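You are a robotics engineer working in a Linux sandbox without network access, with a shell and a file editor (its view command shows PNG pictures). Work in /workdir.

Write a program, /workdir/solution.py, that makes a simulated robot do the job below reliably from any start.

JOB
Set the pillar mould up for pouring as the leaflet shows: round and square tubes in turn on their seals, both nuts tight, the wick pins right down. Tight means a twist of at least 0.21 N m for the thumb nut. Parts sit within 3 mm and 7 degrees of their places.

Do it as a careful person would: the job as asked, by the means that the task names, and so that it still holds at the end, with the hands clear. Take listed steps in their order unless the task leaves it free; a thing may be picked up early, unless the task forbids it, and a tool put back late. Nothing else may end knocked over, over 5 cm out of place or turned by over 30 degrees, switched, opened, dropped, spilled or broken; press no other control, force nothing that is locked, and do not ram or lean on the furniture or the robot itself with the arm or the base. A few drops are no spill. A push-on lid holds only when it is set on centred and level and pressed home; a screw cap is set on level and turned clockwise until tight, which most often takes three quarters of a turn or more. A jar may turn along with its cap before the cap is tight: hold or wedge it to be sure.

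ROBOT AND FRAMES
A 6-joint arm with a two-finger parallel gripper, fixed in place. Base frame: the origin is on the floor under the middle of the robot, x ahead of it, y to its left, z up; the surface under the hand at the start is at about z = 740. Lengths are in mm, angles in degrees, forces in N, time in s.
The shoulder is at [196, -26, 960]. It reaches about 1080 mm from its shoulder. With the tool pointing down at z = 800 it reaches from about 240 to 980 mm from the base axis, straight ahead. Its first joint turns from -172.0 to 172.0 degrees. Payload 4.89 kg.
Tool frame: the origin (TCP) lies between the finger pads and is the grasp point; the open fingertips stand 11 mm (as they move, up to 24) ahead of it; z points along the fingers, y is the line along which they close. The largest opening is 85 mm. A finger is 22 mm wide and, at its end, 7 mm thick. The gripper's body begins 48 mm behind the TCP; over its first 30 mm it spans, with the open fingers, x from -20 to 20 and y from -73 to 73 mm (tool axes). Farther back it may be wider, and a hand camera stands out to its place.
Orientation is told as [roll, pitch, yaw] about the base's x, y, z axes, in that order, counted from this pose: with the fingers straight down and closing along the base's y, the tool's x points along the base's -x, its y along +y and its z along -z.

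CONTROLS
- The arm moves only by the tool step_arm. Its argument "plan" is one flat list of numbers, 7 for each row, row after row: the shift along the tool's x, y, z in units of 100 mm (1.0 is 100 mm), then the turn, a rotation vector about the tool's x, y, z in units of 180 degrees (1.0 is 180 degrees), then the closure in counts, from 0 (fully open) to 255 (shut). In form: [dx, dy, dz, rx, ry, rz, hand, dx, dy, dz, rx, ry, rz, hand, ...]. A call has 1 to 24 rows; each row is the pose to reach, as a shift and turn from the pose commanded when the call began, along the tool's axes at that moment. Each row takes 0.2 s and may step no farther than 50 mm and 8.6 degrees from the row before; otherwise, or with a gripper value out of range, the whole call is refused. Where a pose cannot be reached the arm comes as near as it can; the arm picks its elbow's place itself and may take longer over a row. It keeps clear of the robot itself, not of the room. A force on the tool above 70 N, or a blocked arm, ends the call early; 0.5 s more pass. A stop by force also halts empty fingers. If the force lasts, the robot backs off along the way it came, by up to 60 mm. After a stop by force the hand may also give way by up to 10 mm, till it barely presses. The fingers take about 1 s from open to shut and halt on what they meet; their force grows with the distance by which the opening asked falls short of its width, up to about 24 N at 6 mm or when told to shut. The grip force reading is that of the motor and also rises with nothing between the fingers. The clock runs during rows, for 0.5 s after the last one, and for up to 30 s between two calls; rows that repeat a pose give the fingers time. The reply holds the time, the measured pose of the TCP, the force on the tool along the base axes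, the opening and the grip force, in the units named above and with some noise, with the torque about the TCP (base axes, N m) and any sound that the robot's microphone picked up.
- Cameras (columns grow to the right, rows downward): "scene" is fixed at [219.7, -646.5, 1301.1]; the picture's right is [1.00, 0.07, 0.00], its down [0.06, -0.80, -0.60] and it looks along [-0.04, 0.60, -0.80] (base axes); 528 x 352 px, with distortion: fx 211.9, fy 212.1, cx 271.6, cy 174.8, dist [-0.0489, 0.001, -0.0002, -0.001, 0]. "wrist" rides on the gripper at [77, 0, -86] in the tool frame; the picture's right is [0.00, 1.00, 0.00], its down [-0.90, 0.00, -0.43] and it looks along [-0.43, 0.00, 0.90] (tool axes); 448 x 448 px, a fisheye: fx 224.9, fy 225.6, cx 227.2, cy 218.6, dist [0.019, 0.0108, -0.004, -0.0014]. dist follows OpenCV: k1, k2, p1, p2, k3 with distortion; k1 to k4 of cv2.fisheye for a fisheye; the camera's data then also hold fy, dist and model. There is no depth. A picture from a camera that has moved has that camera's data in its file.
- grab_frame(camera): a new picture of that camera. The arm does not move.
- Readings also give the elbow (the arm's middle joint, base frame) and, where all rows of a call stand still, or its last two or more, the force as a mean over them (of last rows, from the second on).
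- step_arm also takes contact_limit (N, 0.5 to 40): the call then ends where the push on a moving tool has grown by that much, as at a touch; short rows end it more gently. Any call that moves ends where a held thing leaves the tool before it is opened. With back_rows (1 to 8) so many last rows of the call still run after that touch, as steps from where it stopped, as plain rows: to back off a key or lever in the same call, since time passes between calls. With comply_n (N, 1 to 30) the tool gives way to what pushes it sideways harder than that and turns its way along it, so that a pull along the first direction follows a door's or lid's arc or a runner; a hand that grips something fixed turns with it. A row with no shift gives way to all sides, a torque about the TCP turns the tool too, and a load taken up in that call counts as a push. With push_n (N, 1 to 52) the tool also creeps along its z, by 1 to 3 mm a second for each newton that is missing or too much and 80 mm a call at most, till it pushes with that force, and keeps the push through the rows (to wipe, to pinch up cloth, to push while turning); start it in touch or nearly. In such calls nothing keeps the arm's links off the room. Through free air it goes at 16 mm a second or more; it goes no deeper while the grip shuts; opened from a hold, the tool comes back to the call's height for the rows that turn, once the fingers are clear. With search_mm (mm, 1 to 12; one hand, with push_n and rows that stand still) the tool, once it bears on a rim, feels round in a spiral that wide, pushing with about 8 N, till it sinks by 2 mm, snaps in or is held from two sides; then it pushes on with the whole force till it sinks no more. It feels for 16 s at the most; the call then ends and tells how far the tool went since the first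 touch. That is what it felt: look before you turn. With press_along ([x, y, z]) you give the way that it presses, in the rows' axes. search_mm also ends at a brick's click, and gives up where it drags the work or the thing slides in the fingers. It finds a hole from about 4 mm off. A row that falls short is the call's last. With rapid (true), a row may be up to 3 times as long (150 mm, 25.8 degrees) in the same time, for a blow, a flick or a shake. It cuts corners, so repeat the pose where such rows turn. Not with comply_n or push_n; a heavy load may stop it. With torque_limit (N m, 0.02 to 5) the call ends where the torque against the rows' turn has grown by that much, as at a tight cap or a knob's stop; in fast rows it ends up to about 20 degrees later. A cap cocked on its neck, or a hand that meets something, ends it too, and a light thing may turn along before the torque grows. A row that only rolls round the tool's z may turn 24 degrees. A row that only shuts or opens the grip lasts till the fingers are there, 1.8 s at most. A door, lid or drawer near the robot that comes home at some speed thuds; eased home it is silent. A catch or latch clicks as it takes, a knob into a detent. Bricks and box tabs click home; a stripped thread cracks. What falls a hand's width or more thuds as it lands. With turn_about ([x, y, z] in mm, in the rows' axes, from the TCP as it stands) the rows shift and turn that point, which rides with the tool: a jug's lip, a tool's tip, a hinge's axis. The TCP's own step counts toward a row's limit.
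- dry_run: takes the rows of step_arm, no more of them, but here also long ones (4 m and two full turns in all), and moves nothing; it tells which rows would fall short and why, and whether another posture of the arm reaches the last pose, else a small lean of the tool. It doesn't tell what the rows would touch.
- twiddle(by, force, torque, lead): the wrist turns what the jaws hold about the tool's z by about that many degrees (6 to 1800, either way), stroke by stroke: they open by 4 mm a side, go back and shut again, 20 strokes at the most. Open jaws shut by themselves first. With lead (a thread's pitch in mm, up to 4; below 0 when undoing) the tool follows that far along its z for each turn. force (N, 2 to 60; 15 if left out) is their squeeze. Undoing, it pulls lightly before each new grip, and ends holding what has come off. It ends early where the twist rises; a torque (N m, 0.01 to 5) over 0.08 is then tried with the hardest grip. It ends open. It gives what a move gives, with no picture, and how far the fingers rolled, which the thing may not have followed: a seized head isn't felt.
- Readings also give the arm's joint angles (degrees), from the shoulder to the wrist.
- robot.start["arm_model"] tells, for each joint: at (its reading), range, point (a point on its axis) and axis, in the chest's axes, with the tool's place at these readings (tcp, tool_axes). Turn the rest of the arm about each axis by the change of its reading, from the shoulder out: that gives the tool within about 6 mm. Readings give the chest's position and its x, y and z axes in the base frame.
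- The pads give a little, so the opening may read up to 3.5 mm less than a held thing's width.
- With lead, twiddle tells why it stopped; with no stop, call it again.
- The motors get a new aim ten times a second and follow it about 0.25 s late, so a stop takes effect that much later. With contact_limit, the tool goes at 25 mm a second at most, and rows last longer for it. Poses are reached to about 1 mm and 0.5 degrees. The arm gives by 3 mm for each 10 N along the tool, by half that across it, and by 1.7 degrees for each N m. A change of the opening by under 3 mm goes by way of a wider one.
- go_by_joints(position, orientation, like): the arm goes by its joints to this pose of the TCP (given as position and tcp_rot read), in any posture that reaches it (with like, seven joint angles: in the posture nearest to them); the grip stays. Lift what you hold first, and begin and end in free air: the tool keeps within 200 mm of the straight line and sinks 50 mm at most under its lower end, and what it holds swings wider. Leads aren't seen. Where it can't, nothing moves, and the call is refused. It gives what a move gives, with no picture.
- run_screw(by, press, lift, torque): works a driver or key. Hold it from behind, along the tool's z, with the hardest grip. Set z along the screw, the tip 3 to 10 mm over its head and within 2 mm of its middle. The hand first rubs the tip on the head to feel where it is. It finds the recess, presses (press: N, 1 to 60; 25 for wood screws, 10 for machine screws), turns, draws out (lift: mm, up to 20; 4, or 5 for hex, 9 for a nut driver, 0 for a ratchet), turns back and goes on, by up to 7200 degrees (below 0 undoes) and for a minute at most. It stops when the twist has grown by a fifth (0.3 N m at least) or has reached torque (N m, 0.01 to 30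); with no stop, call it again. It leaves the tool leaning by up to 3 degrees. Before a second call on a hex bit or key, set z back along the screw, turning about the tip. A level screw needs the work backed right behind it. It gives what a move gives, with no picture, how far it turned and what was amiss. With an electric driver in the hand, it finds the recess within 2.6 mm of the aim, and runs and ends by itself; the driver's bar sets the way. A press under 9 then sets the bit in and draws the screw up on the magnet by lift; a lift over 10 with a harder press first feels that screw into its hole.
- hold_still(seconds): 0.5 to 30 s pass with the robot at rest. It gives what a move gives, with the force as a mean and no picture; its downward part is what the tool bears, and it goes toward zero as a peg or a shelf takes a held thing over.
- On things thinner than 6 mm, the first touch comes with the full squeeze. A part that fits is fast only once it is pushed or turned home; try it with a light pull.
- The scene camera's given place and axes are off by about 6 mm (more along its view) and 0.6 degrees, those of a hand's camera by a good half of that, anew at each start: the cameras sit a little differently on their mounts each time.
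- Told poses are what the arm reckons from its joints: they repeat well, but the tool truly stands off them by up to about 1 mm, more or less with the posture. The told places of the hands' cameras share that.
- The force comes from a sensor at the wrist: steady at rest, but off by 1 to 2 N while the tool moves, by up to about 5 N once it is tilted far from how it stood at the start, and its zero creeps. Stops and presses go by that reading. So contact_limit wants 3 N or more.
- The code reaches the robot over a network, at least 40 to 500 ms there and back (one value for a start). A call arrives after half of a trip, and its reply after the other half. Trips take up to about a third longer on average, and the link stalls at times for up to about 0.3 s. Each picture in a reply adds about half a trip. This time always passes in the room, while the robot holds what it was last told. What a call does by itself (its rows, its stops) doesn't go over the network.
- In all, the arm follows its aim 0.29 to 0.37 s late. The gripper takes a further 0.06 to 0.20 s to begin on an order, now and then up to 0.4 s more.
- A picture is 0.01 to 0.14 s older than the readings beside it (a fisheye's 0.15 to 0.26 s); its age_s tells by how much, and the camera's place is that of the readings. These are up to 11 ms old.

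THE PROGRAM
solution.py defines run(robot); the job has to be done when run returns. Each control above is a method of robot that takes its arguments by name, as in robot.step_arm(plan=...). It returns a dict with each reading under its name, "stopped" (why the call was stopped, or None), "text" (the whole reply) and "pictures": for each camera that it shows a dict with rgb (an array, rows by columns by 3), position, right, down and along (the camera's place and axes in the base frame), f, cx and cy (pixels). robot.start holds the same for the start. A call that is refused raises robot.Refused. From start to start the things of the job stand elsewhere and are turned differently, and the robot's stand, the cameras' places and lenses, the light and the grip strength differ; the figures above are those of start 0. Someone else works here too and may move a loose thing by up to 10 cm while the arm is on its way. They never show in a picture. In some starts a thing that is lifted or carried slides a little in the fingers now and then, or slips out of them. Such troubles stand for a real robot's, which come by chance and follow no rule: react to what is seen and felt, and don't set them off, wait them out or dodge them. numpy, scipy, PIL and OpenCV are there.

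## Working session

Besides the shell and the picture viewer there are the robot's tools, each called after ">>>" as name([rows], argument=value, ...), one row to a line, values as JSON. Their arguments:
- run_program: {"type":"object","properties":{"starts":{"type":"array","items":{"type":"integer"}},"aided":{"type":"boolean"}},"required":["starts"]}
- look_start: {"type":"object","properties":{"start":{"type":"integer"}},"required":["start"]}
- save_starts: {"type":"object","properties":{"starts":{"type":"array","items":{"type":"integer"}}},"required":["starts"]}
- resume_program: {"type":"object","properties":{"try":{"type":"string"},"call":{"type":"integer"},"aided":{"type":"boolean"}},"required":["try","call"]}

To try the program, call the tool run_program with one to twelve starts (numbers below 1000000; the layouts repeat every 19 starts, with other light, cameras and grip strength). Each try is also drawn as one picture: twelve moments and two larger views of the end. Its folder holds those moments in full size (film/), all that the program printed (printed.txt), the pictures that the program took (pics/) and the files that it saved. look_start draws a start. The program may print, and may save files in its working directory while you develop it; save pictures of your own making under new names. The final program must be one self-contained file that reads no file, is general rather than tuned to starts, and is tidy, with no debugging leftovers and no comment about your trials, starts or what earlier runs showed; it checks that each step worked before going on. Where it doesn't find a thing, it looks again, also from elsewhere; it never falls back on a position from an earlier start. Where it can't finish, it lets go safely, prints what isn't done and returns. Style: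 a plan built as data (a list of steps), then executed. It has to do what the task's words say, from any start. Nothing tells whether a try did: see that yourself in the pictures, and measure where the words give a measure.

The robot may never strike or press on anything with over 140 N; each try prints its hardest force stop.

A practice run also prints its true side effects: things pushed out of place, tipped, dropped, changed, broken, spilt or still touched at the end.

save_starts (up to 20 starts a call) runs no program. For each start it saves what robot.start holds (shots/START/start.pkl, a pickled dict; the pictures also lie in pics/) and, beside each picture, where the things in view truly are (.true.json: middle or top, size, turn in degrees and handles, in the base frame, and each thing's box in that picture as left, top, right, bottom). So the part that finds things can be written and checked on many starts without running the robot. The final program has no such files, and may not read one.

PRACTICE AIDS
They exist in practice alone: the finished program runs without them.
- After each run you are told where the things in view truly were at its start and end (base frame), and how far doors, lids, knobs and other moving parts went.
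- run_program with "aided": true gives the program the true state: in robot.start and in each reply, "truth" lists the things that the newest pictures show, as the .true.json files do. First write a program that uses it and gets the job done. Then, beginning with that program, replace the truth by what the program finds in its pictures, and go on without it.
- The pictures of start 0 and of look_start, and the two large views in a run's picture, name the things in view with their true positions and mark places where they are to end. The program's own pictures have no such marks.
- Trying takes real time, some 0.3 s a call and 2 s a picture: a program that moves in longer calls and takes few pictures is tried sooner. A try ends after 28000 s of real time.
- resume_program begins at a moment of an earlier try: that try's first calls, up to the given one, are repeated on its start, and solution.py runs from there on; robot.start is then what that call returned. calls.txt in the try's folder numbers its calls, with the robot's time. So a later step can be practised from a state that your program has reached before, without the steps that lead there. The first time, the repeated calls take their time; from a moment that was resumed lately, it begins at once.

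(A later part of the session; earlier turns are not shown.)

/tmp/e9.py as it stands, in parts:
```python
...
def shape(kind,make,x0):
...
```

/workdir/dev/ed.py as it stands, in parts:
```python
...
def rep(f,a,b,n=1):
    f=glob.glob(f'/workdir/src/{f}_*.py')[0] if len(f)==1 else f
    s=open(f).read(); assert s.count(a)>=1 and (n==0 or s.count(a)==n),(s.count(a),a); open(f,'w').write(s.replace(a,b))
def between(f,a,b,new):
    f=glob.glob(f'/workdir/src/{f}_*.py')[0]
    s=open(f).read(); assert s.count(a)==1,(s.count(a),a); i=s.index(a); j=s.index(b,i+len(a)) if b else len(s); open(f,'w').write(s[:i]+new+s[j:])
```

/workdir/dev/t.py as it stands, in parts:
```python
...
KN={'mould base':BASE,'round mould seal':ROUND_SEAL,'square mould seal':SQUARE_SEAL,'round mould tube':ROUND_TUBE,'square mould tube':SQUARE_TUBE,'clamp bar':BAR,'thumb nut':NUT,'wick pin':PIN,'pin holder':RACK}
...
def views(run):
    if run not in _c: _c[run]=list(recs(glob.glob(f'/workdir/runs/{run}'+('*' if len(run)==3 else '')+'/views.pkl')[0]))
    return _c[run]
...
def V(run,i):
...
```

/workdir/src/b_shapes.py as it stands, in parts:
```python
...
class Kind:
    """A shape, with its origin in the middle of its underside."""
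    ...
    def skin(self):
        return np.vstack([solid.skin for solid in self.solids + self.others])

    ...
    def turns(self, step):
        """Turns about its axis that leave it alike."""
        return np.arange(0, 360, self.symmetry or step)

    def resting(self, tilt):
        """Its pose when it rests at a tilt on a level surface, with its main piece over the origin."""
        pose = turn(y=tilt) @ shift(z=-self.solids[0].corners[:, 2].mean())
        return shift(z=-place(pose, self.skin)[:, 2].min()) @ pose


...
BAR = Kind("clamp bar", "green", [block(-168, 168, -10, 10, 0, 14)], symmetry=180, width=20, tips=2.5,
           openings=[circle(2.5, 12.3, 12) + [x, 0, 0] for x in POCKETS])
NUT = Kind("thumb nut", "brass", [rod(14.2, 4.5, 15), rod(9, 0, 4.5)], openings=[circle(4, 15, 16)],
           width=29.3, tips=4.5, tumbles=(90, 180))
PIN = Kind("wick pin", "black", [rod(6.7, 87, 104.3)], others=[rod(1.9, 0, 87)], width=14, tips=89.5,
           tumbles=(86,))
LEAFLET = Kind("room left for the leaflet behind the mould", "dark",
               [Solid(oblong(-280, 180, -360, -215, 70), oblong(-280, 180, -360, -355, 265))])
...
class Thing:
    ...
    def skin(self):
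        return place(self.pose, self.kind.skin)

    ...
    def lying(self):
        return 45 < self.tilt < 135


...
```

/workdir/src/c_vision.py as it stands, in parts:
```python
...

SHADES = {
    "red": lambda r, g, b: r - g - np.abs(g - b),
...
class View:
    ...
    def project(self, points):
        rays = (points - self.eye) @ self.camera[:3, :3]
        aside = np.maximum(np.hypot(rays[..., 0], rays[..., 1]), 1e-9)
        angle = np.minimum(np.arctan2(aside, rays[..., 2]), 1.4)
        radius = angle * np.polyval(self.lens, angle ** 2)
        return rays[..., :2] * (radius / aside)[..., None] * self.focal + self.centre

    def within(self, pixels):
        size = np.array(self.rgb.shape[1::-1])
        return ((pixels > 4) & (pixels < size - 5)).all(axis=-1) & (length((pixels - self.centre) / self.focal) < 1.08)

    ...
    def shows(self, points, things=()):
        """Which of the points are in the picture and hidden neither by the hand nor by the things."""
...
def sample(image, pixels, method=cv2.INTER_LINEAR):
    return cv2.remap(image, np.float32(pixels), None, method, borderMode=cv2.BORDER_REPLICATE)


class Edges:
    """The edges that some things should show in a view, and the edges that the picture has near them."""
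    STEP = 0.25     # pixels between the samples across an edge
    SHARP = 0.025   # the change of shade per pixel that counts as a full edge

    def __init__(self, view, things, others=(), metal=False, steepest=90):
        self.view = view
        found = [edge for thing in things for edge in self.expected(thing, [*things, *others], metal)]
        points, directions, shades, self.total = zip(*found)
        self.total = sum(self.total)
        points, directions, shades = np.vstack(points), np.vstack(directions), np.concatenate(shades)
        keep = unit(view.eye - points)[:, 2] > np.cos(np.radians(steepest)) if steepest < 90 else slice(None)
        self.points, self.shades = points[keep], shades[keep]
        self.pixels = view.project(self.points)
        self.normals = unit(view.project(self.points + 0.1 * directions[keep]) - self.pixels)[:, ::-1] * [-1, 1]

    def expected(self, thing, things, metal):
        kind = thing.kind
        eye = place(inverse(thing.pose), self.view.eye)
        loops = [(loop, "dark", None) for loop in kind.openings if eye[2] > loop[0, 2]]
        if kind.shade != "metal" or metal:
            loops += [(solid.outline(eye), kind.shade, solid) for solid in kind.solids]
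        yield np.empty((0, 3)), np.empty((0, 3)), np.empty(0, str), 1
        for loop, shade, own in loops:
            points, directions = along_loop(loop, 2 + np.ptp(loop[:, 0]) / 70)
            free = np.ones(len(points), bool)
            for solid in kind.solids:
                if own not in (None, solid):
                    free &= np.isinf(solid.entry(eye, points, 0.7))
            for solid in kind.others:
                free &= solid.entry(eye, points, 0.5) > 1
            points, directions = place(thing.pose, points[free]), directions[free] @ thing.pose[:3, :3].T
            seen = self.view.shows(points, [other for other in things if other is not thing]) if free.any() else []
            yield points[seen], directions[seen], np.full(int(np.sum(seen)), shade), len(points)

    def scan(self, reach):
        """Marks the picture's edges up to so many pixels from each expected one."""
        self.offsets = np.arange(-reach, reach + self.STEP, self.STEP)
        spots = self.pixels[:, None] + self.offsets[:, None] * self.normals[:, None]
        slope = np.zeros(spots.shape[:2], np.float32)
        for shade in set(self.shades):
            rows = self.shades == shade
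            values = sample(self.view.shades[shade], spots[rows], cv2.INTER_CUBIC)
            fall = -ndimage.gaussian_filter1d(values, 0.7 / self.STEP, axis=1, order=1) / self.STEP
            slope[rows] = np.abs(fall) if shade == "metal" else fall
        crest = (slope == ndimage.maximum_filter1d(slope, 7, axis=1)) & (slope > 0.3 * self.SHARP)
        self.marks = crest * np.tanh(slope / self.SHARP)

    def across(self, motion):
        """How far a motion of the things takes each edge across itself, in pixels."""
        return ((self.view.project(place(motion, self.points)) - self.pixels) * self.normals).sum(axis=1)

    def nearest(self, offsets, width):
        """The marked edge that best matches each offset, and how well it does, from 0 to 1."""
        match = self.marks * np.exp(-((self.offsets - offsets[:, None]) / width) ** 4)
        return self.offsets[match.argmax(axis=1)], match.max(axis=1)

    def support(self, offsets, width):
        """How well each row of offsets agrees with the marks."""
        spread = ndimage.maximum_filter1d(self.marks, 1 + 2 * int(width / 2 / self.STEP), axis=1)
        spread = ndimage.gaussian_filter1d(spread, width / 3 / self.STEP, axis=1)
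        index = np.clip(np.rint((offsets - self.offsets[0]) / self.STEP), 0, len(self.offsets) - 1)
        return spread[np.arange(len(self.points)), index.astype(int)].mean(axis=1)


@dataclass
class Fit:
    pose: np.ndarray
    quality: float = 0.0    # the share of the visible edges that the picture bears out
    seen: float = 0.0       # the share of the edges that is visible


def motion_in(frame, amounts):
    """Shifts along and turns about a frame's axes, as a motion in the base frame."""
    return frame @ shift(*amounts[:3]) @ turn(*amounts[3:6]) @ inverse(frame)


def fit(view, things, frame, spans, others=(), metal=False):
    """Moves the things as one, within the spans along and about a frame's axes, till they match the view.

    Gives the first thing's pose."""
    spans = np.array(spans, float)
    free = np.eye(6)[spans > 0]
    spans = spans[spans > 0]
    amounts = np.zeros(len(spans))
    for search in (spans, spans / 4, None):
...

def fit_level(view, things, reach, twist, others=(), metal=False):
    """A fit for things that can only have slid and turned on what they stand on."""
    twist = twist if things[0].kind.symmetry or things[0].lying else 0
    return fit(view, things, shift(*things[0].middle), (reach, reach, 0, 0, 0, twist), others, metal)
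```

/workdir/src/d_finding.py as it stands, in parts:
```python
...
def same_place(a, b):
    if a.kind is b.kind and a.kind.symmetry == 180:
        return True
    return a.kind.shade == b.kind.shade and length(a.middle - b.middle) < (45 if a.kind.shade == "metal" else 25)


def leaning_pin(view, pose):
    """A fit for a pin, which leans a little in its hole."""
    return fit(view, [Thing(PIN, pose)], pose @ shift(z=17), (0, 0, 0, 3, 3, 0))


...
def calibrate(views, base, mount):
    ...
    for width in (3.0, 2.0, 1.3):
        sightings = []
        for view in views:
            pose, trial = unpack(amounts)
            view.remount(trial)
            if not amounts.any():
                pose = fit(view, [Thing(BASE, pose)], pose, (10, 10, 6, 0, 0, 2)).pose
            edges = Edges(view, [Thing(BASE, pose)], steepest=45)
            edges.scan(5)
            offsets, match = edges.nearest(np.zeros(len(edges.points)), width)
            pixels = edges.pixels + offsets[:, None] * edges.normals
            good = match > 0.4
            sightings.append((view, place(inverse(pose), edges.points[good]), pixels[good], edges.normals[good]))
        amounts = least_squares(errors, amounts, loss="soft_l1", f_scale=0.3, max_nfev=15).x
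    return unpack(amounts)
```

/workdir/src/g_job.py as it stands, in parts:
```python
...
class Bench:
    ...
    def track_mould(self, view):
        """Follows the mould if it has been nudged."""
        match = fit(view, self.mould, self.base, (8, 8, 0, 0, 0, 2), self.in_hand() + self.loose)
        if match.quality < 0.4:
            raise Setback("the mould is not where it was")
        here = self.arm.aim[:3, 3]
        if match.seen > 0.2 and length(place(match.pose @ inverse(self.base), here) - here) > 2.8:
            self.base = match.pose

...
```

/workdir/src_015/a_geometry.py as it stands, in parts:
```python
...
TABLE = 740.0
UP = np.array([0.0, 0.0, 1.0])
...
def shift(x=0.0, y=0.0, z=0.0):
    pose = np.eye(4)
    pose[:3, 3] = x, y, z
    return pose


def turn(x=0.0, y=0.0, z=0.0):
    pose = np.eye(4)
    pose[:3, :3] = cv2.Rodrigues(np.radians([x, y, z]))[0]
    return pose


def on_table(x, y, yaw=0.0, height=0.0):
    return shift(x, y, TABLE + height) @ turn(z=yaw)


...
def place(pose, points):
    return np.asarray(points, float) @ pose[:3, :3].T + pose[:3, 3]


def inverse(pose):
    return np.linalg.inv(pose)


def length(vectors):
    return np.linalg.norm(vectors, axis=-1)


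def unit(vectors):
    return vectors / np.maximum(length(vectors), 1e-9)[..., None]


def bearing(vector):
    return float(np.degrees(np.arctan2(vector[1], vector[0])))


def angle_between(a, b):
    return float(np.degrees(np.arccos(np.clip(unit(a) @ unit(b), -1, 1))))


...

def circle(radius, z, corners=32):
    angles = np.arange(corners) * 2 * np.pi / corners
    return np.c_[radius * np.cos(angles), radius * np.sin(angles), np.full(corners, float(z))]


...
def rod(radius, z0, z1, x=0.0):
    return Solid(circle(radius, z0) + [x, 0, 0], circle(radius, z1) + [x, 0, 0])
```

View /workdir/v/a.png

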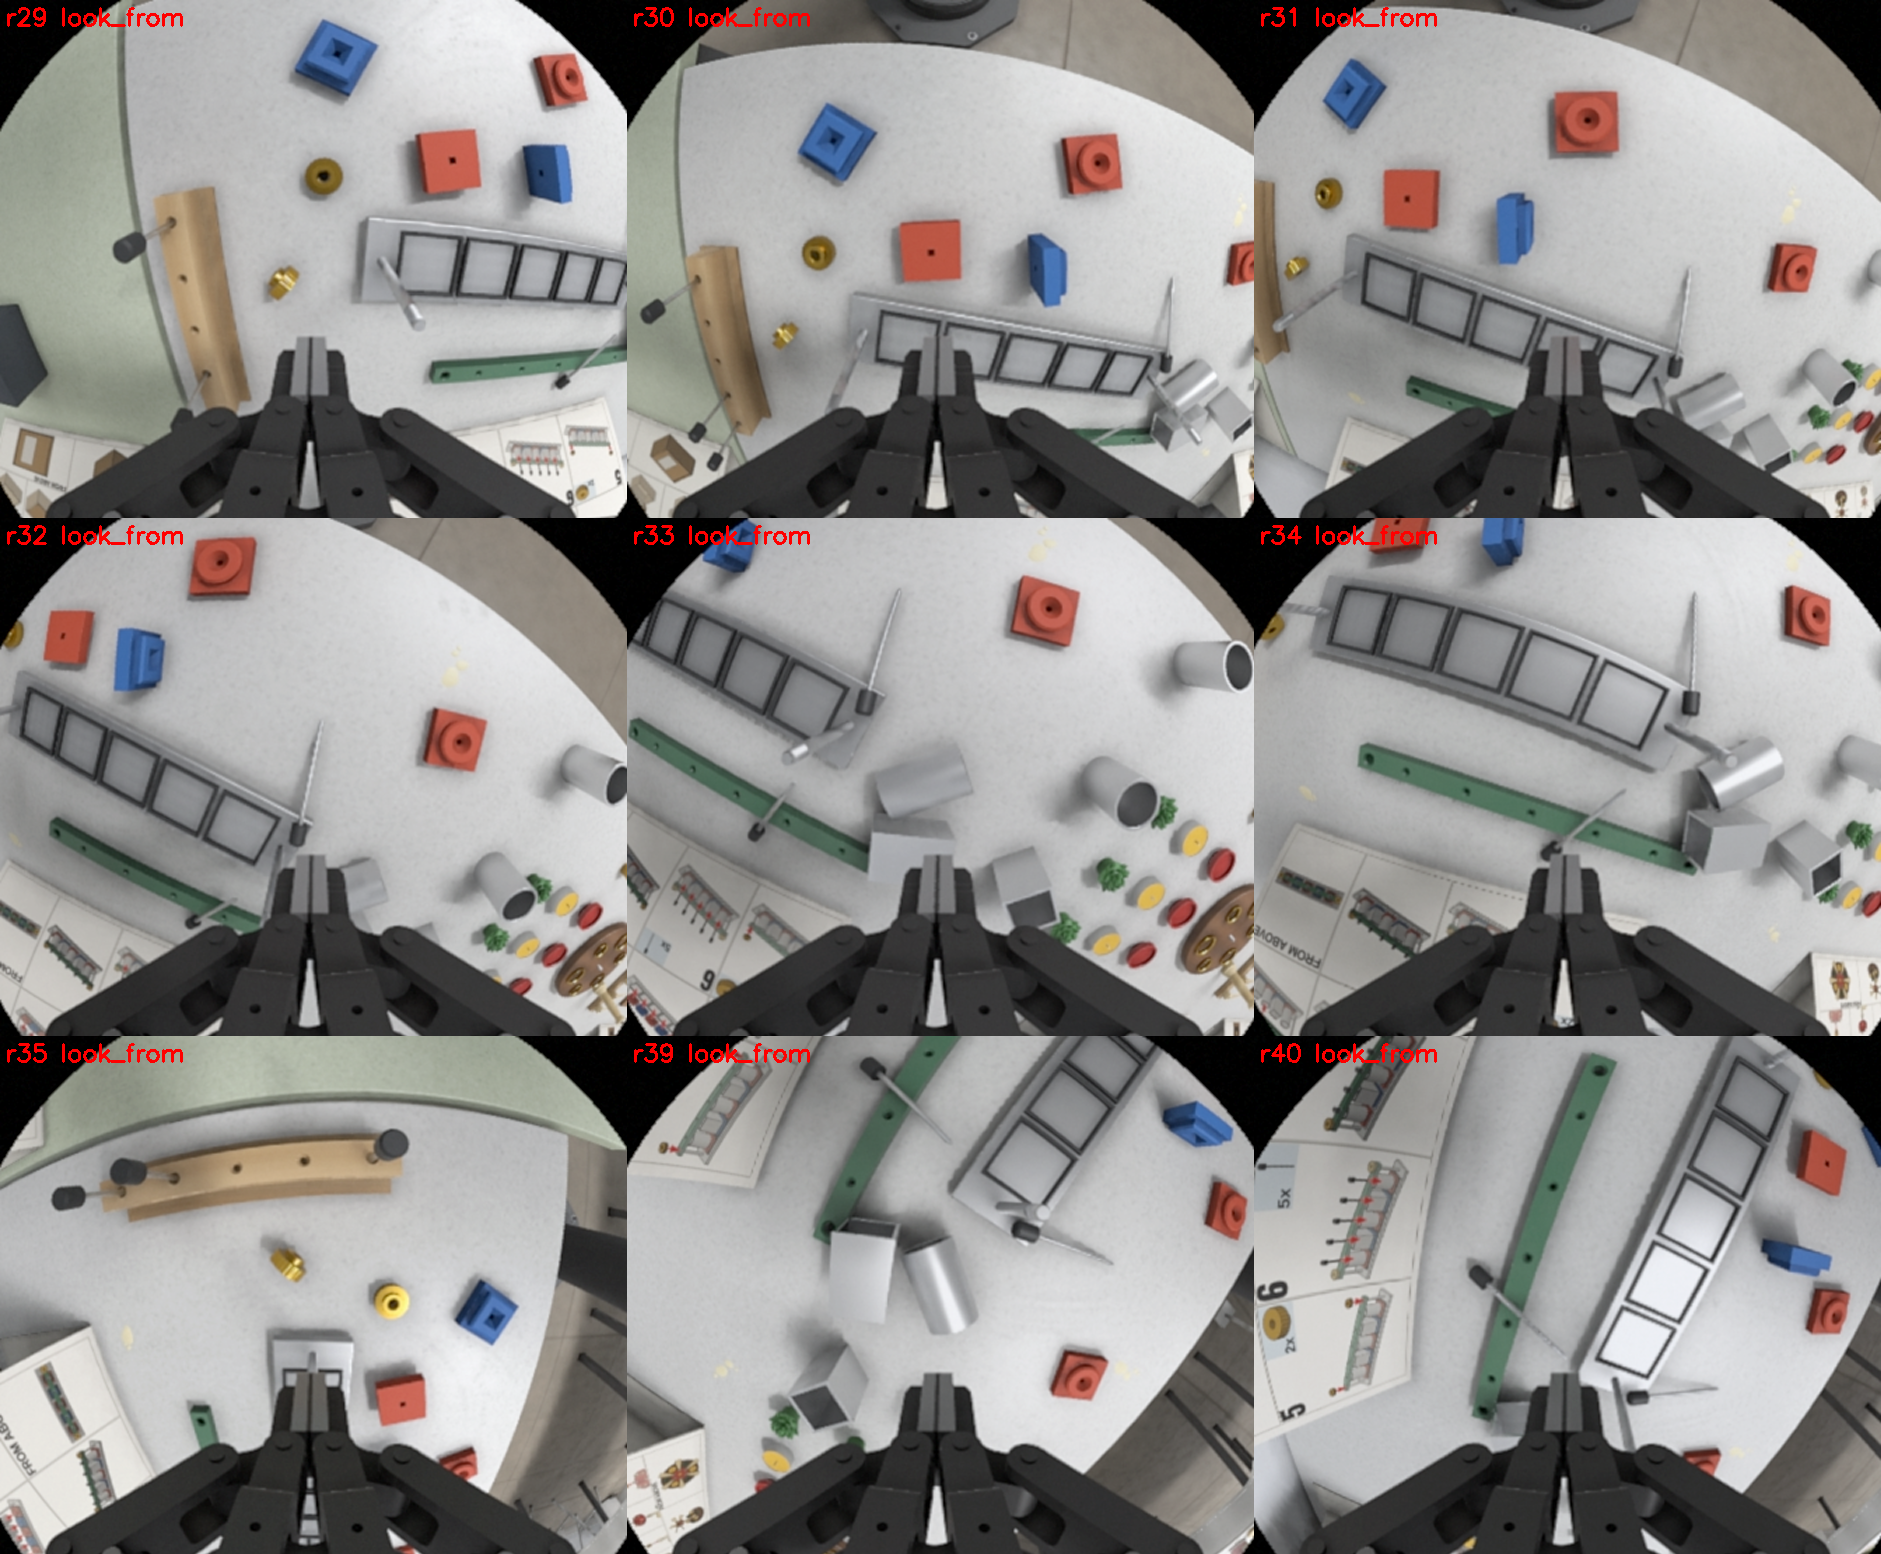

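```bash
cd /workdir && cat > /tmp/e.py <<'EOF'
exec(open('/workdir/dev/ed.py').read())
rep('c','''    """The edges that some things should show in a view, and the edges that the picture has near them."""
    STEP = 0.25     # pixels between the samples across an edge
    SHARP = 0.025   # the change of shade per pixel that counts as a full edge
''','''    """The edges that some things should show in a view."""
''')
rep('c','''SHADES = {''','''SHARP = 0.025   # the change of shade per pixel that counts as a full edge
SHADES = {''')
between('c','''    def scan(self, reach):''','''    def nearest(''','''    def across(self, motion):
        """How far a motion of the things takes each edge across itself, in pixels."""
        return ((self.view.project(place(motion, self.points)) - self.pixels) * self.normals).sum(axis=1)


class Scan:
    """The edges that the pictures have, up to so many pixels from each expected one."""
    STEP = 0.25

    def __init__(self, expected, reach):
        self.offsets = np.arange(-reach, reach + self.STEP, self.STEP)
        slope = np.vstack([self.slope(edges) for edges in expected])
        crest = (slope == ndimage.maximum_filter1d(slope, 7, axis=1)) & (slope > 0.3 * SHARP)
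        self.marks = crest * np.tanh(slope / SHARP)

    def slope(self, edges):
        spots = edges.pixels[:, None] + self.offsets[:, None] * edges.normals[:, None]
        slope = np.zeros(spots.shape[:2], np.float32)
        for shade in set(edges.shades):
            rows = edges.shades == shade
            values = sample(edges.view.shades[shade], spots[rows], cv2.INTER_CUBIC)
            fall = -ndimage.gaussian_filter1d(values, 0.7 / self.STEP, axis=1, order=1) / self.STEP
            slope[rows] = np.abs(fall) if shade == "metal" else fall
        return slope

''')
rep('c','np.arange(len(self.points)), index','np.arange(len(spread)), index')
between('c','def fit(view, things','def fit_level','''def fit(views, things, frame, spans, others=(), metal=False):
    """Moves the things as one, within the spans along and about a frame's axes, till they match the views.

    Gives the first thing's pose."""
    spans = np.array(spans, float)
    free = np.eye(6)[spans > 0]
    spans = spans[spans > 0]
    amounts = np.zeros(len(spans))
    for search in (spans, spans / 4, 0 * spans):
        done = motion_in(frame, amounts @ free)
        moved = [Thing(thing.kind, done @ thing.pose) for thing in things]
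        expected = [Edges(view, moved, others, metal) for view in views]
        if sum(len(edges.points) for edges in expected) < 8:
            return Fit(things[0].pose)
        nudges = [motion_in(frame, (amounts + step) @ free) @ inverse(done) for step in 0.1 * np.eye(len(spans))]
        rates = 10 * np.array([np.concatenate([edges.across(nudge) for edges in expected]) for nudge in nudges])
        reach = search * np.abs(rates).max(axis=1)
        scan = Scan(expected, min(np.ceil(length(reach)) + 4, 70))
        step = np.zeros(len(spans))
        if search.any():
            counts = np.clip(np.ceil(reach / 1.2), 1, int(6000 ** (1 / len(spans)) / 2)).astype(int)
            grid = lattice(*[np.arange(-n, n + 1) / n for n in counts])
            support = scan.support(grid * search @ rates, max(1.6, (reach / counts).max()))
            step = grid[np.argmax(support - 0.02 * length(grid))] * search
        for width in (2.0, 1.3, 1.0):
            offsets, match = scan.nearest(step @ rates, width)
            stay = 0.5 / spans ** 2
            step = np.linalg.solve(rates * match @ rates.T + np.diag(stay), rates @ (match * offsets) - stay * amounts)
        amounts = amounts + step
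    match = scan.nearest(step @ rates, 1.5)[1]
    seen = len(match) / sum(edges.total for edges in expected)
    return Fit(motion_in(frame, amounts @ free) @ things[0].pose, match.mean(), seen)


''')
rep('c','return fit(view, things','return fit([view], things')
rep('d','return fit(view, [','return fit([view], [')
rep('g','fit(view, ','fit([view], ',0)
rep('d','''            edges.scan(5)
            offsets, match = edges.nearest(''','''            offsets, match = Scan([edges], 5).nearest(''')
rep('a','''def circle(''','''def lattice(*axes):
    return np.stack(np.meshgrid(*axes), -1).reshape(-1, len(axes))


def circle(''')
rep('b','''LEAFLET = Kind''','''SHAFT = Kind("shaft of a wick pin", "metal", [rod(1.6, 6, 87)], others=PIN.solids)
LEAFLET = Kind''')
rep('b','''        return 45 < self.tilt < 135
''','''        return 8 < self.tilt < 172

    def distance(self, points):
        """How far at least the nearest of the points lies outside; below 0 inside."""
        local = place(inverse(self.pose), points)
        return min(solid.distance(local).min() for solid in self.kind.solids + self.kind.others)
''')
EOF
python3 /tmp/e.py; cat > src/d_zfallen.py <<'EOF'
# ---------------------------------------------------------------- finding what has fallen

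class EdgeMap:
    """A view's edges in one shade, sorted by the way they face, for trying out very many poses."""
    WAYS = 16

    def __init__(self, view, shade):
        image = view.shades[shade]
        fall = -np.dstack([ndimage.gaussian_filter(image, 0.8, order=order) for order in ((0, 1), (1, 0))])
        slope, pixels = length(fall), np.indices(image.shape)[::-1].transpose(1, 2, 0)
        crest = (slope >= sample(slope, pixels + unit(fall))) & (slope >= sample(slope, pixels - unit(fall)))
        marks = np.tanh(slope / SHARP) * (crest & (slope > 0.3 * SHARP) & view.within(pixels)) * view.clear_of_hand
        facing = np.moveaxis(unit(fall) @ circle(1, 0, self.WAYS)[:, :2].T, 2, 0)
        layers = marks * ((np.abs(facing) if shade == "metal" else facing) > 0.9)
        self.layers = np.float32([cv2.dilate(layer, np.ones((3, 3))) for layer in layers])

    def at(self, pixels, normals):
        ways = np.rint(np.arctan2(normals[..., 1], normals[..., 0]) * self.WAYS / 2 / np.pi).astype(int)
        columns, rows = np.moveaxis(np.clip(np.rint(pixels), 0, min(self.layers.shape[1:]) - 1).astype(int), -1, 0)
        return self.layers[ways, rows, columns]


def likely_poses(views, kind, tilts, around, heights):
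    """Poses of a thing near a point, on the table or above it, that several views agree on; the likeliest first."""
    maps = {(view, shade): EdgeMap(view, shade) for view in views for shade in {kind.shade, "dark"}}
    offsets = lattice(np.arange(-39, 40, 3), np.arange(-39, 40, 3), heights)
    step = np.clip(900 / np.ptp(kind.solids[0].corners, axis=0).max() // 1, 3, 30)
    hits = []
    for tilt, cell in itertools.product(tilts, around[:2] + 80 * lattice(range(-2, 3), range(-2, 3))):
        for yaw in np.arange(0, 360 if tilt % 180 else kind.symmetry or 1, step):
            thing, scores = Thing(kind, on_table(*cell, yaw) @ kind.resting(tilt)), np.zeros((len(views), len(offsets)))
            for score, view in zip(scores, views):
                edges = Edges(view, [thing], None, metal=True)
                moves = view.project(thing.middle + offsets) - view.project(thing.middle)
                for shade in set(edges.shades):
                    rows = np.flatnonzero(edges.shades == shade)[::2]
                    found = maps[view, shade].at(edges.pixels[rows] + moves[:, None], edges.normals[rows])
                    score += found.sum(axis=1) * 2 / edges.total
            scores = np.sort(scores, axis=0)[-2:].mean(axis=0) + 0.3 * scores.min(axis=0)
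            hits.append((scores.max(), shift(*offsets[scores.argmax()]) @ thing.pose))
    return [pose for _, pose in sorted(hits, key=lambda hit: -hit[0])]


def with_shaft(views, head):
    """The pose of a pin whose head is at a point, going by the lines that lead away from it."""
    yaws, tilts = np.radians(lattice(np.arange(0, 360, 1.5), np.arange(1.5, 100, 1.5))).T
    axes = np.c_[np.cos(yaws) * np.sin(tilts), np.sin(yaws) * np.sin(tilts), np.cos(tilts)]
    axes = axes[head[2] - 95 * axes[:, 2] > TABLE - 4]
    points, score = head - np.arange(16, 90, 4)[:, None, None] * axes, 0
    for view, lines in views.items():
        sides = view.project(points + np.multiply.outer([-1.6, 1.6], unit(np.cross(points - view.eye, axes))))
        score = score + lines.at(sides, sides[0] - sides[1]).min(axis=0).mean(axis=0)
    axis = axes[score.argmax()]
    return shift(*head) @ turn(z=bearing(axis)) @ turn(y=angle_between(axis, UP)) @ shift(z=-95.6)


def has_room(thing, others):
    return all(other.distance(thing.skin) > -5 and not same_place(thing, other) for other in others)


def levelled(thing):
    """The thing with its y axis level, as fingers that close along a level line will turn it."""
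    pose = min((thing.pose @ turn(z=angle) for angle in thing.kind.turns(1)), key=lambda pose: abs(pose[2, 1]))
    pose = motion_in(shift(*thing.middle) @ turn(z=bearing(pose[:3, 1])), [0, 0, 0, 0, np.degrees(pose[2, 1]), 0]) @ pose
    return Thing(thing.kind, pose)


def find_fallen(views, kind, around, others):
    """The thing of a kind that lies near a point, any way up and perhaps propped on something, or None."""
    if kind is PIN:
        lines = {view: EdgeMap(view, "metal") for view in views}
        heads = []
        for pose in likely_poses(views, PIN, (65,), around, np.arange(-36, 85, 5)):
            if not any(same_place(Thing(PIN, pose), other) for other in others + heads):
                heads.append(Thing(PIN, pose))
        heads = [Thing(PIN, fit(views, [head], shift(*head.middle), (3, 3, 6, 0, 0, 0), others).pose) for head in heads[:12]]
        poses = [with_shaft(lines, head.middle) for head in heads]
    else:
        poses = likely_poses(views, kind, (0, *kind.tumbles), around, np.arange(0, 37, 6))
    found = []
    for pose in itertools.islice((pose for pose in poses if has_room(Thing(kind, pose), others)), 25):
        pieces = [Thing(kind, pose)] + [Thing(SHAFT, pose)] * (kind is PIN)
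        frame = shift(*pieces[0].middle)
        accounts = [(0.0, (3, 3, 5, 3, 3, 3) if kind in (PIN, BAR) else (4, 4, 6, 16, 16, 10))]
        if kind is not PIN and pieces[0].skin[:, 2].min() < TABLE + 7:
            accounts.append((0.1, (5, 5, 0, 0, 0, 12)))
        for bonus, spans in accounts:
            down = shift(z=TABLE - pieces[0].skin[:, 2].min()) if bonus else np.eye(4)
            match = fit(views, [Thing(piece.kind, down @ pose) for piece in pieces], frame, spans, others, metal=True)
            thing = Thing(kind, match.pose)
            if kind is PIN:
                match.quality = min(match.quality, fit(views, [thing], frame, (0.5, 0.5, 0, 0, 0, 0), others).quality)
            if match.seen > 0.4 and has_room(thing, others) and thing.skin[:, 2].min() > TABLE - 5:
                found.append((match.quality + bonus, thing))
    found.sort(key=lambda pair: -pair[0])
    return found


EOF
cat > /tmp/e.py <<'EOF'
exec(open('/workdir/dev/ed.py').read())
between('c','''    """The edges that some things should show in a view."""''','''        points, directions, shades, self.total''','''    """The edges that some things should show in a view among others; with None for these, hidden edges too."""

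    def __init__(self, view, things, others=(), metal=False, steepest=90):
        self.view = view
        screens = None if others is None else [*things, *others]
        found = [edge for thing in things for edge in self.expected(thing, screens, metal)]
''')
rep('c','def expected(self, thing, things, metal)','def expected(self, thing, screens, metal)')
rep('c','''            seen = self.view.shows(points, [other for other in things if other is not thing]) if free.any() else []
''','''            seen = free[free]
            if screens and seen.any():
                seen = self.view.shows(points, [other for other in screens if other is not thing])
''')
EOF
python3 /tmp/e.py; mv src/d_zfallen.py src/e_fallen.py; mv src/g_job.py src/j_job.py; mv src/f_grasp.py src/g_grasp.py; mv src/e_arm.py src/f_arm.py; ls src
cat > dev/tf.py <<'EOF'
exec(open('/workdir/dev/t.py').read())
for run,n in (('016_start1',27),('016_start5',38),('016_start26',27)):
    if run not in sys.argv[1:] and len(sys.argv)>1: continue
    VS=[V(run,i) for i in range(n+2,n+14)]; b=VS[0].b
    T={(t['name'],tuple(t['centre'])):t for v in VS for t in v.truth if t['name'] in KN}
    todo=[(KN[t['name']],np.array(t['centre']),t) for t in T.values() if t.get('tilt',0)>8]
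    if not any(k is NUT for k,*_ in todo): todo+=[(NUT,place(b.base,[*p,7]),{}) for p in ((-210,60),(-220,-30))]
    for kind,c,t in todo:
        vs=sorted([v for v in VS if v.shows(c[None])[0]],key=lambda v:length(v.eye-c))[:3]
        others=b.mould+[Thing(LEAFLET,b.base)]+[o for o in b.loose if length(o.middle-c)>30]
        t0=time.time(); F=find_fallen(vs,kind,c+[25,-30,0],others); out=[]
        for q,th in F:
            if not any(length(th.middle-o.middle)<15 and abs(th.tilt-o.tilt)<30 for _,o in out): out.append((q,th))
        print(run[4:],kind.name,'z',c[2],'tilt',t.get('tilt'),'%.0fs'%(time.time()-t0),' | '.join('%.2f %s t%.0f'%(q,np.round(place(th.pose,[0,0,kind.height/2])-c).astype(int),th.tilt) for q,th in out[:3]),flush=True)
EOF
python3 dev/tf.py 016_start1 > /tmp/o1 2>&1 & python3 dev/tf.py 016_start5 016_start26; wait; cat /tmp/o1
```

```text
a_geometry.py
b_shapes.py
c_vision.py
d_finding.py
e_fallen.py
f_arm.py
g_grasp.py
j_job.py
z_dev.py
start5 round tube z 802.0 tilt 90 17s 0.83 [0 1 0] t90 | 0.73 [ 99   4 -41] t90 | 0.72 [125   0 -41] t90
start5 square seal z 753.0 tilt 172 12s 0.88 [-1  0  0] t169 | 0.88 [0 0 8] t11 | 0.52 [-3 -7 10] t90
start5 square tube z 761.0 tilt 90 39s 0.92 [0 1 0] t90 | 0.75 [-132  -51    0] t90 | 0.71 [-143  -61    0] t90
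start5 wick pin z 745.0 tilt 87 11s 0.92 [-1  1  1] t89 | 0.56 [246 107   8] t81 | 0.38 [  10 -156   19] t78
start5 round seal z 750.0 tilt 180 14s 0.98 [-1  0  0] t180 | 0.96 [-1  0 10] t10 | 0.50 [ 7  5 13] t90
start5 round tube z 761.0 tilt 90 17s 0.93 [0 0 0] t90 | 0.74 [   9 -107    0] t90 | 0.74 [  35 -111    0] t90
start5 wick pin z 755.0 tilt 78 9s 0.59 [115 -65  20] t96 | 0.53 [145 -63   5] t65 | 0.44 [146  63  11] t70
start5 round tube z 761.0 tilt 90 15s 0.83 [ 2 -6 41] t90 | 0.77 [148  48   0] t90 | 0.73 [101  -3   0] t90
start5 thumb nut z 747.0 tilt None 5s 0.83 [ 41 -65   5] t83 | 0.50 [ 48 -68   0] t180 | 0.50 [ 36 -67   0] t0
start5 thumb nut z 747.0 tilt None 5s 0.83 [-19   2   4] t83 | 0.50 [-13  -1   0] t180 | 0.49 [-13   0   0] t0
start26 square tube z 761.0 tilt 90 22s 0.77 [-169  -49    0] t90 | 0.68 [ 91 103   0] t90 | 0.63 [95 88  0] t90
start26 wick pin z 745.0 tilt 87 8s 0.95 [0 1 1] t87 | 0.93 [ -37 -133   16] t91 | 0.53 [ 134 -164   -1] t86
start26 round seal z 750.0 tilt 180 12s 0.95 [ 0 -1  0] t180 | 0.88 [ 0 -1  9] t4 | 0.52 [-3  0 21] t123
start26 wick pin z 761.0 tilt 90 8s 0.89 [ 0 -1  0] t91 | 0.48 [141  73 -13] t95
start26 thumb nut z 747.0 tilt None 6s 1.02 [1 6 0] t180 | 0.95 [1 6 0] t0 | 0.66 [1 2 7] t90
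start26 thumb nut z 747.0 tilt None 5s 0.55 [-152   29    7] t90 | 0.51 [ 154 -133    7] t90 | 0.44 [ 160 -136    0] t180
start1 square seal z 763.0 tilt 90 13s 0.99 [0 0 0] t90 | 0.38 [ 7 11 13] t177 | 0.37 [ 6 11 21] t3
start1 square tube z 768.0 tilt 81 31s 0.68 [-136  -39   -7] t90 | 0.64 [-174  -72   -7] t90 | 0.63 [-49  32  -7] t90
start1 wick pin z 761.0 tilt 107 12s 0.92 [-91 143 -10] t75 | 0.89 [ 0  2 -1] t103 | 0.66 [132 -37  15] t88
start1 round seal z 750.0 tilt 180 20s 1.06 [0 0 0] t180 | 0.96 [1 0 8] t3 | 0.53 [ 18 141  23] t101
start1 wick pin z 753.0 tilt 77 9s 0.96 [0 0 2] t78 | 0.90 [  90 -140   10] t106 | 0.50 [  32 -185   -6] t84
start1 round tube z 761.0 tilt 90 17s 0.93 [0 0 0] t90 | 0.77 [ 106 -172    0] t90 | 0.70 [  91 -200    0] t90
start1 thumb nut z 747.0 tilt None 7s 1.00 [0 7 0] t180 | 0.96 [0 7 0] t0 | 0.89 [ 32 -78   7] t90
start1 thumb nut z 747.0 tilt None 7s 0.89 [-20  -3   7] t90 | 0.51 [-13  -4   0] t0 | 0.49 [-13  -7   0] t180
```

```bash
cd /workdir && wc -l src/*.py && cat src/a_geometry.py src/b_shapes.py
```

```text
  146 src/a_geometry.py
  118 src/b_shapes.py
  206 src/c_vision.py
  165 src/d_finding.py
   98 src/e_fallen.py
  126 src/f_arm.py
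  121 src/g_grasp.py
  404 src/j_job.py
   80 src/z_dev.py
 1464 total
"""Sets the pillar mould up for pouring: seals, tubes, clamp bar, thumb nuts and wick pins.

Lengths are in mm and angles in degrees. A pose is a 4 x 4 matrix in the robot's base frame.
"""
import itertools
from dataclasses import dataclass, field
from functools import cached_property, lru_cache

import cv2
import numpy as np
from scipy import ndimage
from scipy.optimize import least_squares
from scipy.spatial import ConvexHull
from scipy.spatial.transform import Rotation

TABLE = 740.0
UP = np.array([0.0, 0.0, 1.0])


# ---------------------------------------------------------------- geometry

def shift(x=0.0, y=0.0, z=0.0):
    pose = np.eye(4)
    pose[:3, 3] = x, y, z
    return pose


def turn(x=0.0, y=0.0, z=0.0):
    pose = np.eye(4)
    pose[:3, :3] = cv2.Rodrigues(np.radians([x, y, z]))[0]
    return pose


def on_table(x, y, yaw=0.0, height=0.0):
    return shift(x, y, TABLE + height) @ turn(z=yaw)


def hand_down(x, y, yaw, height):
    """The tool's pose with the fingers straight down and the TCP at a height over the table."""
    return on_table(x, y, yaw, height) @ turn(y=180)


def place(pose, points):
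    return np.asarray(points, float) @ pose[:3, :3].T + pose[:3, 3]


def inverse(pose):
    return np.linalg.inv(pose)


def length(vectors):
    return np.linalg.norm(vectors, axis=-1)


def unit(vectors):
    return vectors / np.maximum(length(vectors), 1e-9)[..., None]


def bearing(vector):
    return float(np.degrees(np.arctan2(vector[1], vector[0])))


def angle_between(a, b):
    return float(np.degrees(np.arccos(np.clip(unit(a) @ unit(b), -1, 1))))


def apart(a, b):
    """The level distance between two poses."""
    return float(length(a[:2, 3] - b[:2, 3]))


def lattice(*axes):
    return np.stack(np.meshgrid(*axes), -1).reshape(-1, len(axes))


def circle(radius, z, corners=32):
    angles = np.arange(corners) * 2 * np.pi / corners
    return np.c_[radius * np.cos(angles), radius * np.sin(angles), np.full(corners, float(z))]


def oblong(x0, x1, y0, y1, z):
    return np.array([[x0, y0, z], [x1, y0, z], [x1, y1, z], [x0, y1, z]], float)


def square(half, z):
    return oblong(-half, half, -half, half, z)


def along_loop(loop, spacing):
    """Evenly spaced points on a closed polygon, and its direction at each."""
    sides = np.roll(loop, -1, axis=0) - loop
    ends = np.cumsum(length(sides))
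    count = max(12, int(ends[-1] / spacing))
    way = (np.arange(count) + 0.5) * ends[-1] / count
    side = np.searchsorted(ends, way)
    directions = unit(sides[side])
    return loop[side] + sides[side] - directions * (ends[side] - way)[:, None], directions


class Solid:
    """The convex hull of some polygons."""

    def __init__(self, *loops):
        self.loops = loops
        self.corners = np.vstack(loops)
        planes = np.unique(np.round(ConvexHull(self.corners).equations, 5), axis=0)
        self.normals, self.offsets = planes[:, :3], planes[:, 3]

    def distance(self, points):
        """How far at least the points lie outside; below 0 inside."""
        return (points @ self.normals.T + self.offsets).max(axis=1)

    def entry(self, eye, points, margin):
        """The share of the way from the eye to each point at which the solid is met, or inf."""
        start = self.normals @ eye + self.offsets - margin
        rate = (points - eye) @ self.normals.T
        rate[np.abs(rate) < 1e-9] = 1e-9
        enters = np.where(rate < 0, -start / rate, 0).max(axis=1)
        leaves = np.where(rate > 0, -start / rate, np.inf).min(axis=1)
        return np.where(enters < leaves, enters, np.inf)

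    def outline(self, eye):
        """The corners that make up the silhouette, anticlockwise as seen from the eye."""
        rays = self.corners - eye
        ahead = unit(unit(rays).mean(axis=0))
        across = unit(np.cross(ahead, np.eye(3)[np.abs(ahead).argmin()]))
        flat = rays @ np.c_[across, np.cross(across, ahead)] / (rays @ ahead)[:, None]
        return self.corners[cv2.convexHull(np.float32(1000 * flat), returnPoints=False)[:, 0]]

    @cached_property
    def skin(self):
        """Points all over the sides and the top."""
        low, high = self.loops[0], self.loops[-1]
        shares = np.linspace(0, 1, 2 + int(length(high[0] - low[0]) / 10))
        loops = [low + share * (high - low) for share in shares] + [(high + high.mean(axis=0)) / 2]
        return np.vstack([self.corners] + [along_loop(loop, 7)[0] for loop in loops])


def block(x0, x1, y0, y1, z0, z1):
    return Solid(oblong(x0, x1, y0, y1, z0), oblong(x0, x1, y0, y1, z1))


def rod(radius, z0, z1, x=0.0):
    return Solid(circle(radius, z0) + [x, 0, 0], circle(radius, z1) + [x, 0, 0])


# ---------------------------------------------------------------- the things and the hand

POCKETS = (-116.0, -58.0, 0.0, 58.0, 116.0)
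STUDS = (-156.0, 156.0)
RACK_HOLES = (-90.0, -45.0, 0.0, 45.0, 90.0)


@dataclass(eq=False)
class Kind:
    """A shape, with its origin in the middle of its underside."""
    name: str
    shade: str              # what sets it off in a picture
    solids: list            # the pieces in that shade
    others: list = field(default_factory=list)
    openings: list = field(default_factory=list)    # rims that are darker inside than outside
    symmetry: float = 0.0   # the least turn that leaves it alike; 0 if it is round
    width: float = 0.0      # between the fingers
    tips: float = 0.0       # the height of the fingertips in a grasp
    tumbles: tuple = ()     # the tilts about its y axis at which it may lie after a fall

    @cached_property
    def skin(self):
        return np.vstack([solid.skin for solid in self.solids + self.others])

    @cached_property
    def height(self):
        return self.skin[:, 2].max()

    def turns(self, step):
        """Turns about its axis that leave it alike."""
        return np.arange(0, 360, self.symmetry or step)

    def resting(self, tilt):
        """Its pose when it rests at a tilt on a level surface, with its main piece over the origin."""
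        pose = turn(y=tilt) @ shift(z=-self.solids[0].corners[:, 2].mean())
        return shift(z=-place(pose, self.skin)[:, 2].min()) @ pose


def seal(name, shade, section):
    boss = Solid(section(18.3, 13), section(18.3, 18), section(16, 21))
    return Kind(name, shade, [block(-23, 23, -23, 23, 0, 13), boss], symmetry=90, width=46, tips=6,
                tumbles=(90, 180))


def tube(name, section, symmetry):
    return Kind(name, "metal", [Solid(section(21, 0), section(21, 65))], openings=[section(18.4, 65)],
                symmetry=symmetry, width=42, tips=43, tumbles=(90,))


def pocket_walls():
    spans = [(-143, -139.5), (139.5, 143)] + [(x + 23.5, x + 34.5) for x in POCKETS[:-1]]
    return ([block(x0, x1, -27, 27, 14, 18.3) for x0, x1 in spans]
            + [block(-143, 143, y0, y0 + 3.5, 14, 18.3) for y0 in (-27, 23.5)])


BASE = Kind("mould base", "dark", pocket_walls(), symmetry=180,
            others=[block(-170, 170, -35, 35, 0, 13)] + [rod(3.8, 14, 120, x) for x in STUDS])
RACK = Kind("pin rack", "wood", [block(-110, 110, -12, 12, 6, 40), block(-110, 110, -24, 24, 0, 6)],
            symmetry=180)
ROUND_SEAL = seal("round seal", "red", circle)
SQUARE_SEAL = seal("square seal", "blue", square)
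ROUND_TUBE = tube("round tube", circle, 0)
SQUARE_TUBE = tube("square tube", square, 90)
BAR = Kind("clamp bar", "green", [block(-168, 168, -10, 10, 0, 14)], symmetry=180, width=20, tips=2.5,
           openings=[circle(2.5, 12.3, 12) + [x, 0, 0] for x in POCKETS])
NUT = Kind("thumb nut", "brass", [rod(14.2, 4.5, 15), rod(9, 0, 4.5)], openings=[circle(4, 15, 16)],
           width=29.3, tips=4.5, tumbles=(90, 180))
PIN = Kind("wick pin", "black", [rod(6.7, 87, 104.3)], others=[rod(1.9, 0, 87)], width=14, tips=89.5,
           tumbles=(86,))
SHAFT = Kind("shaft of a wick pin", "metal", [rod(1.6, 6, 87)], others=PIN.solids)
LEAFLET = Kind("room left for the leaflet behind the mould", "dark",
               [Solid(oblong(-280, 180, -360, -215, 70), oblong(-280, 180, -360, -355, 265))])


@dataclass(eq=False)
class Thing:
    kind: Kind
    pose: np.ndarray

    @property
    def middle(self):
        return place(self.pose, self.kind.solids[0].corners.mean(axis=0))

    @property
    def skin(self):
        return place(self.pose, self.kind.skin)

    @property
    def tilt(self):
        return angle_between(self.pose[:3, 2], UP)

    @property
    def lying(self):
        return 8 < self.tilt < 172

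    def distance(self, points):
        """How far at least the nearest of the points lies outside; below 0 inside."""
        local = place(inverse(self.pose), points)
        return min(solid.distance(local).min() for solid in self.kind.solids + self.kind.others)


def fingertip(gap):
    """How far the fingertips stand ahead of the TCP."""
    return 24 - 57.15 * (0.9947 - np.sqrt(1 - (gap / 114.3 - 0.1028) ** 2))


@lru_cache(maxsize=None)
def gripper(gap):
    """The hand's shape in the tool frame: two fingers, two linkages, the body and the camera."""
    tip, half = fingertip(gap), gap / 2
    finger = [oblong(-11, 11, half, half + 8, tip), oblong(-11, 11, half, half + 15, tip - 38)]
    linkage = [oblong(-11, 11, half + 6, half + 20, tip - 36), oblong(-14, 14, half + 6, half + 31, tip - 46),
               oblong(-20, 20, 10, 63 + gap / 8.5, -70), oblong(-20, 20, 10, 63 + gap / 8.5, -100)]
    sides = [Solid(*[loop * [1, side, 1] for loop in loops]) for loops in (finger, linkage) for side in (1, -1)]
    body = [block(-20, 20, -35, 35, -80, -48), Solid(circle(32, -78), circle(42, -115), circle(42, -240))]
    return Kind("gripper", "dark", sides + body, others=[block(50, 102, -25, 25, -125, -60)])
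```

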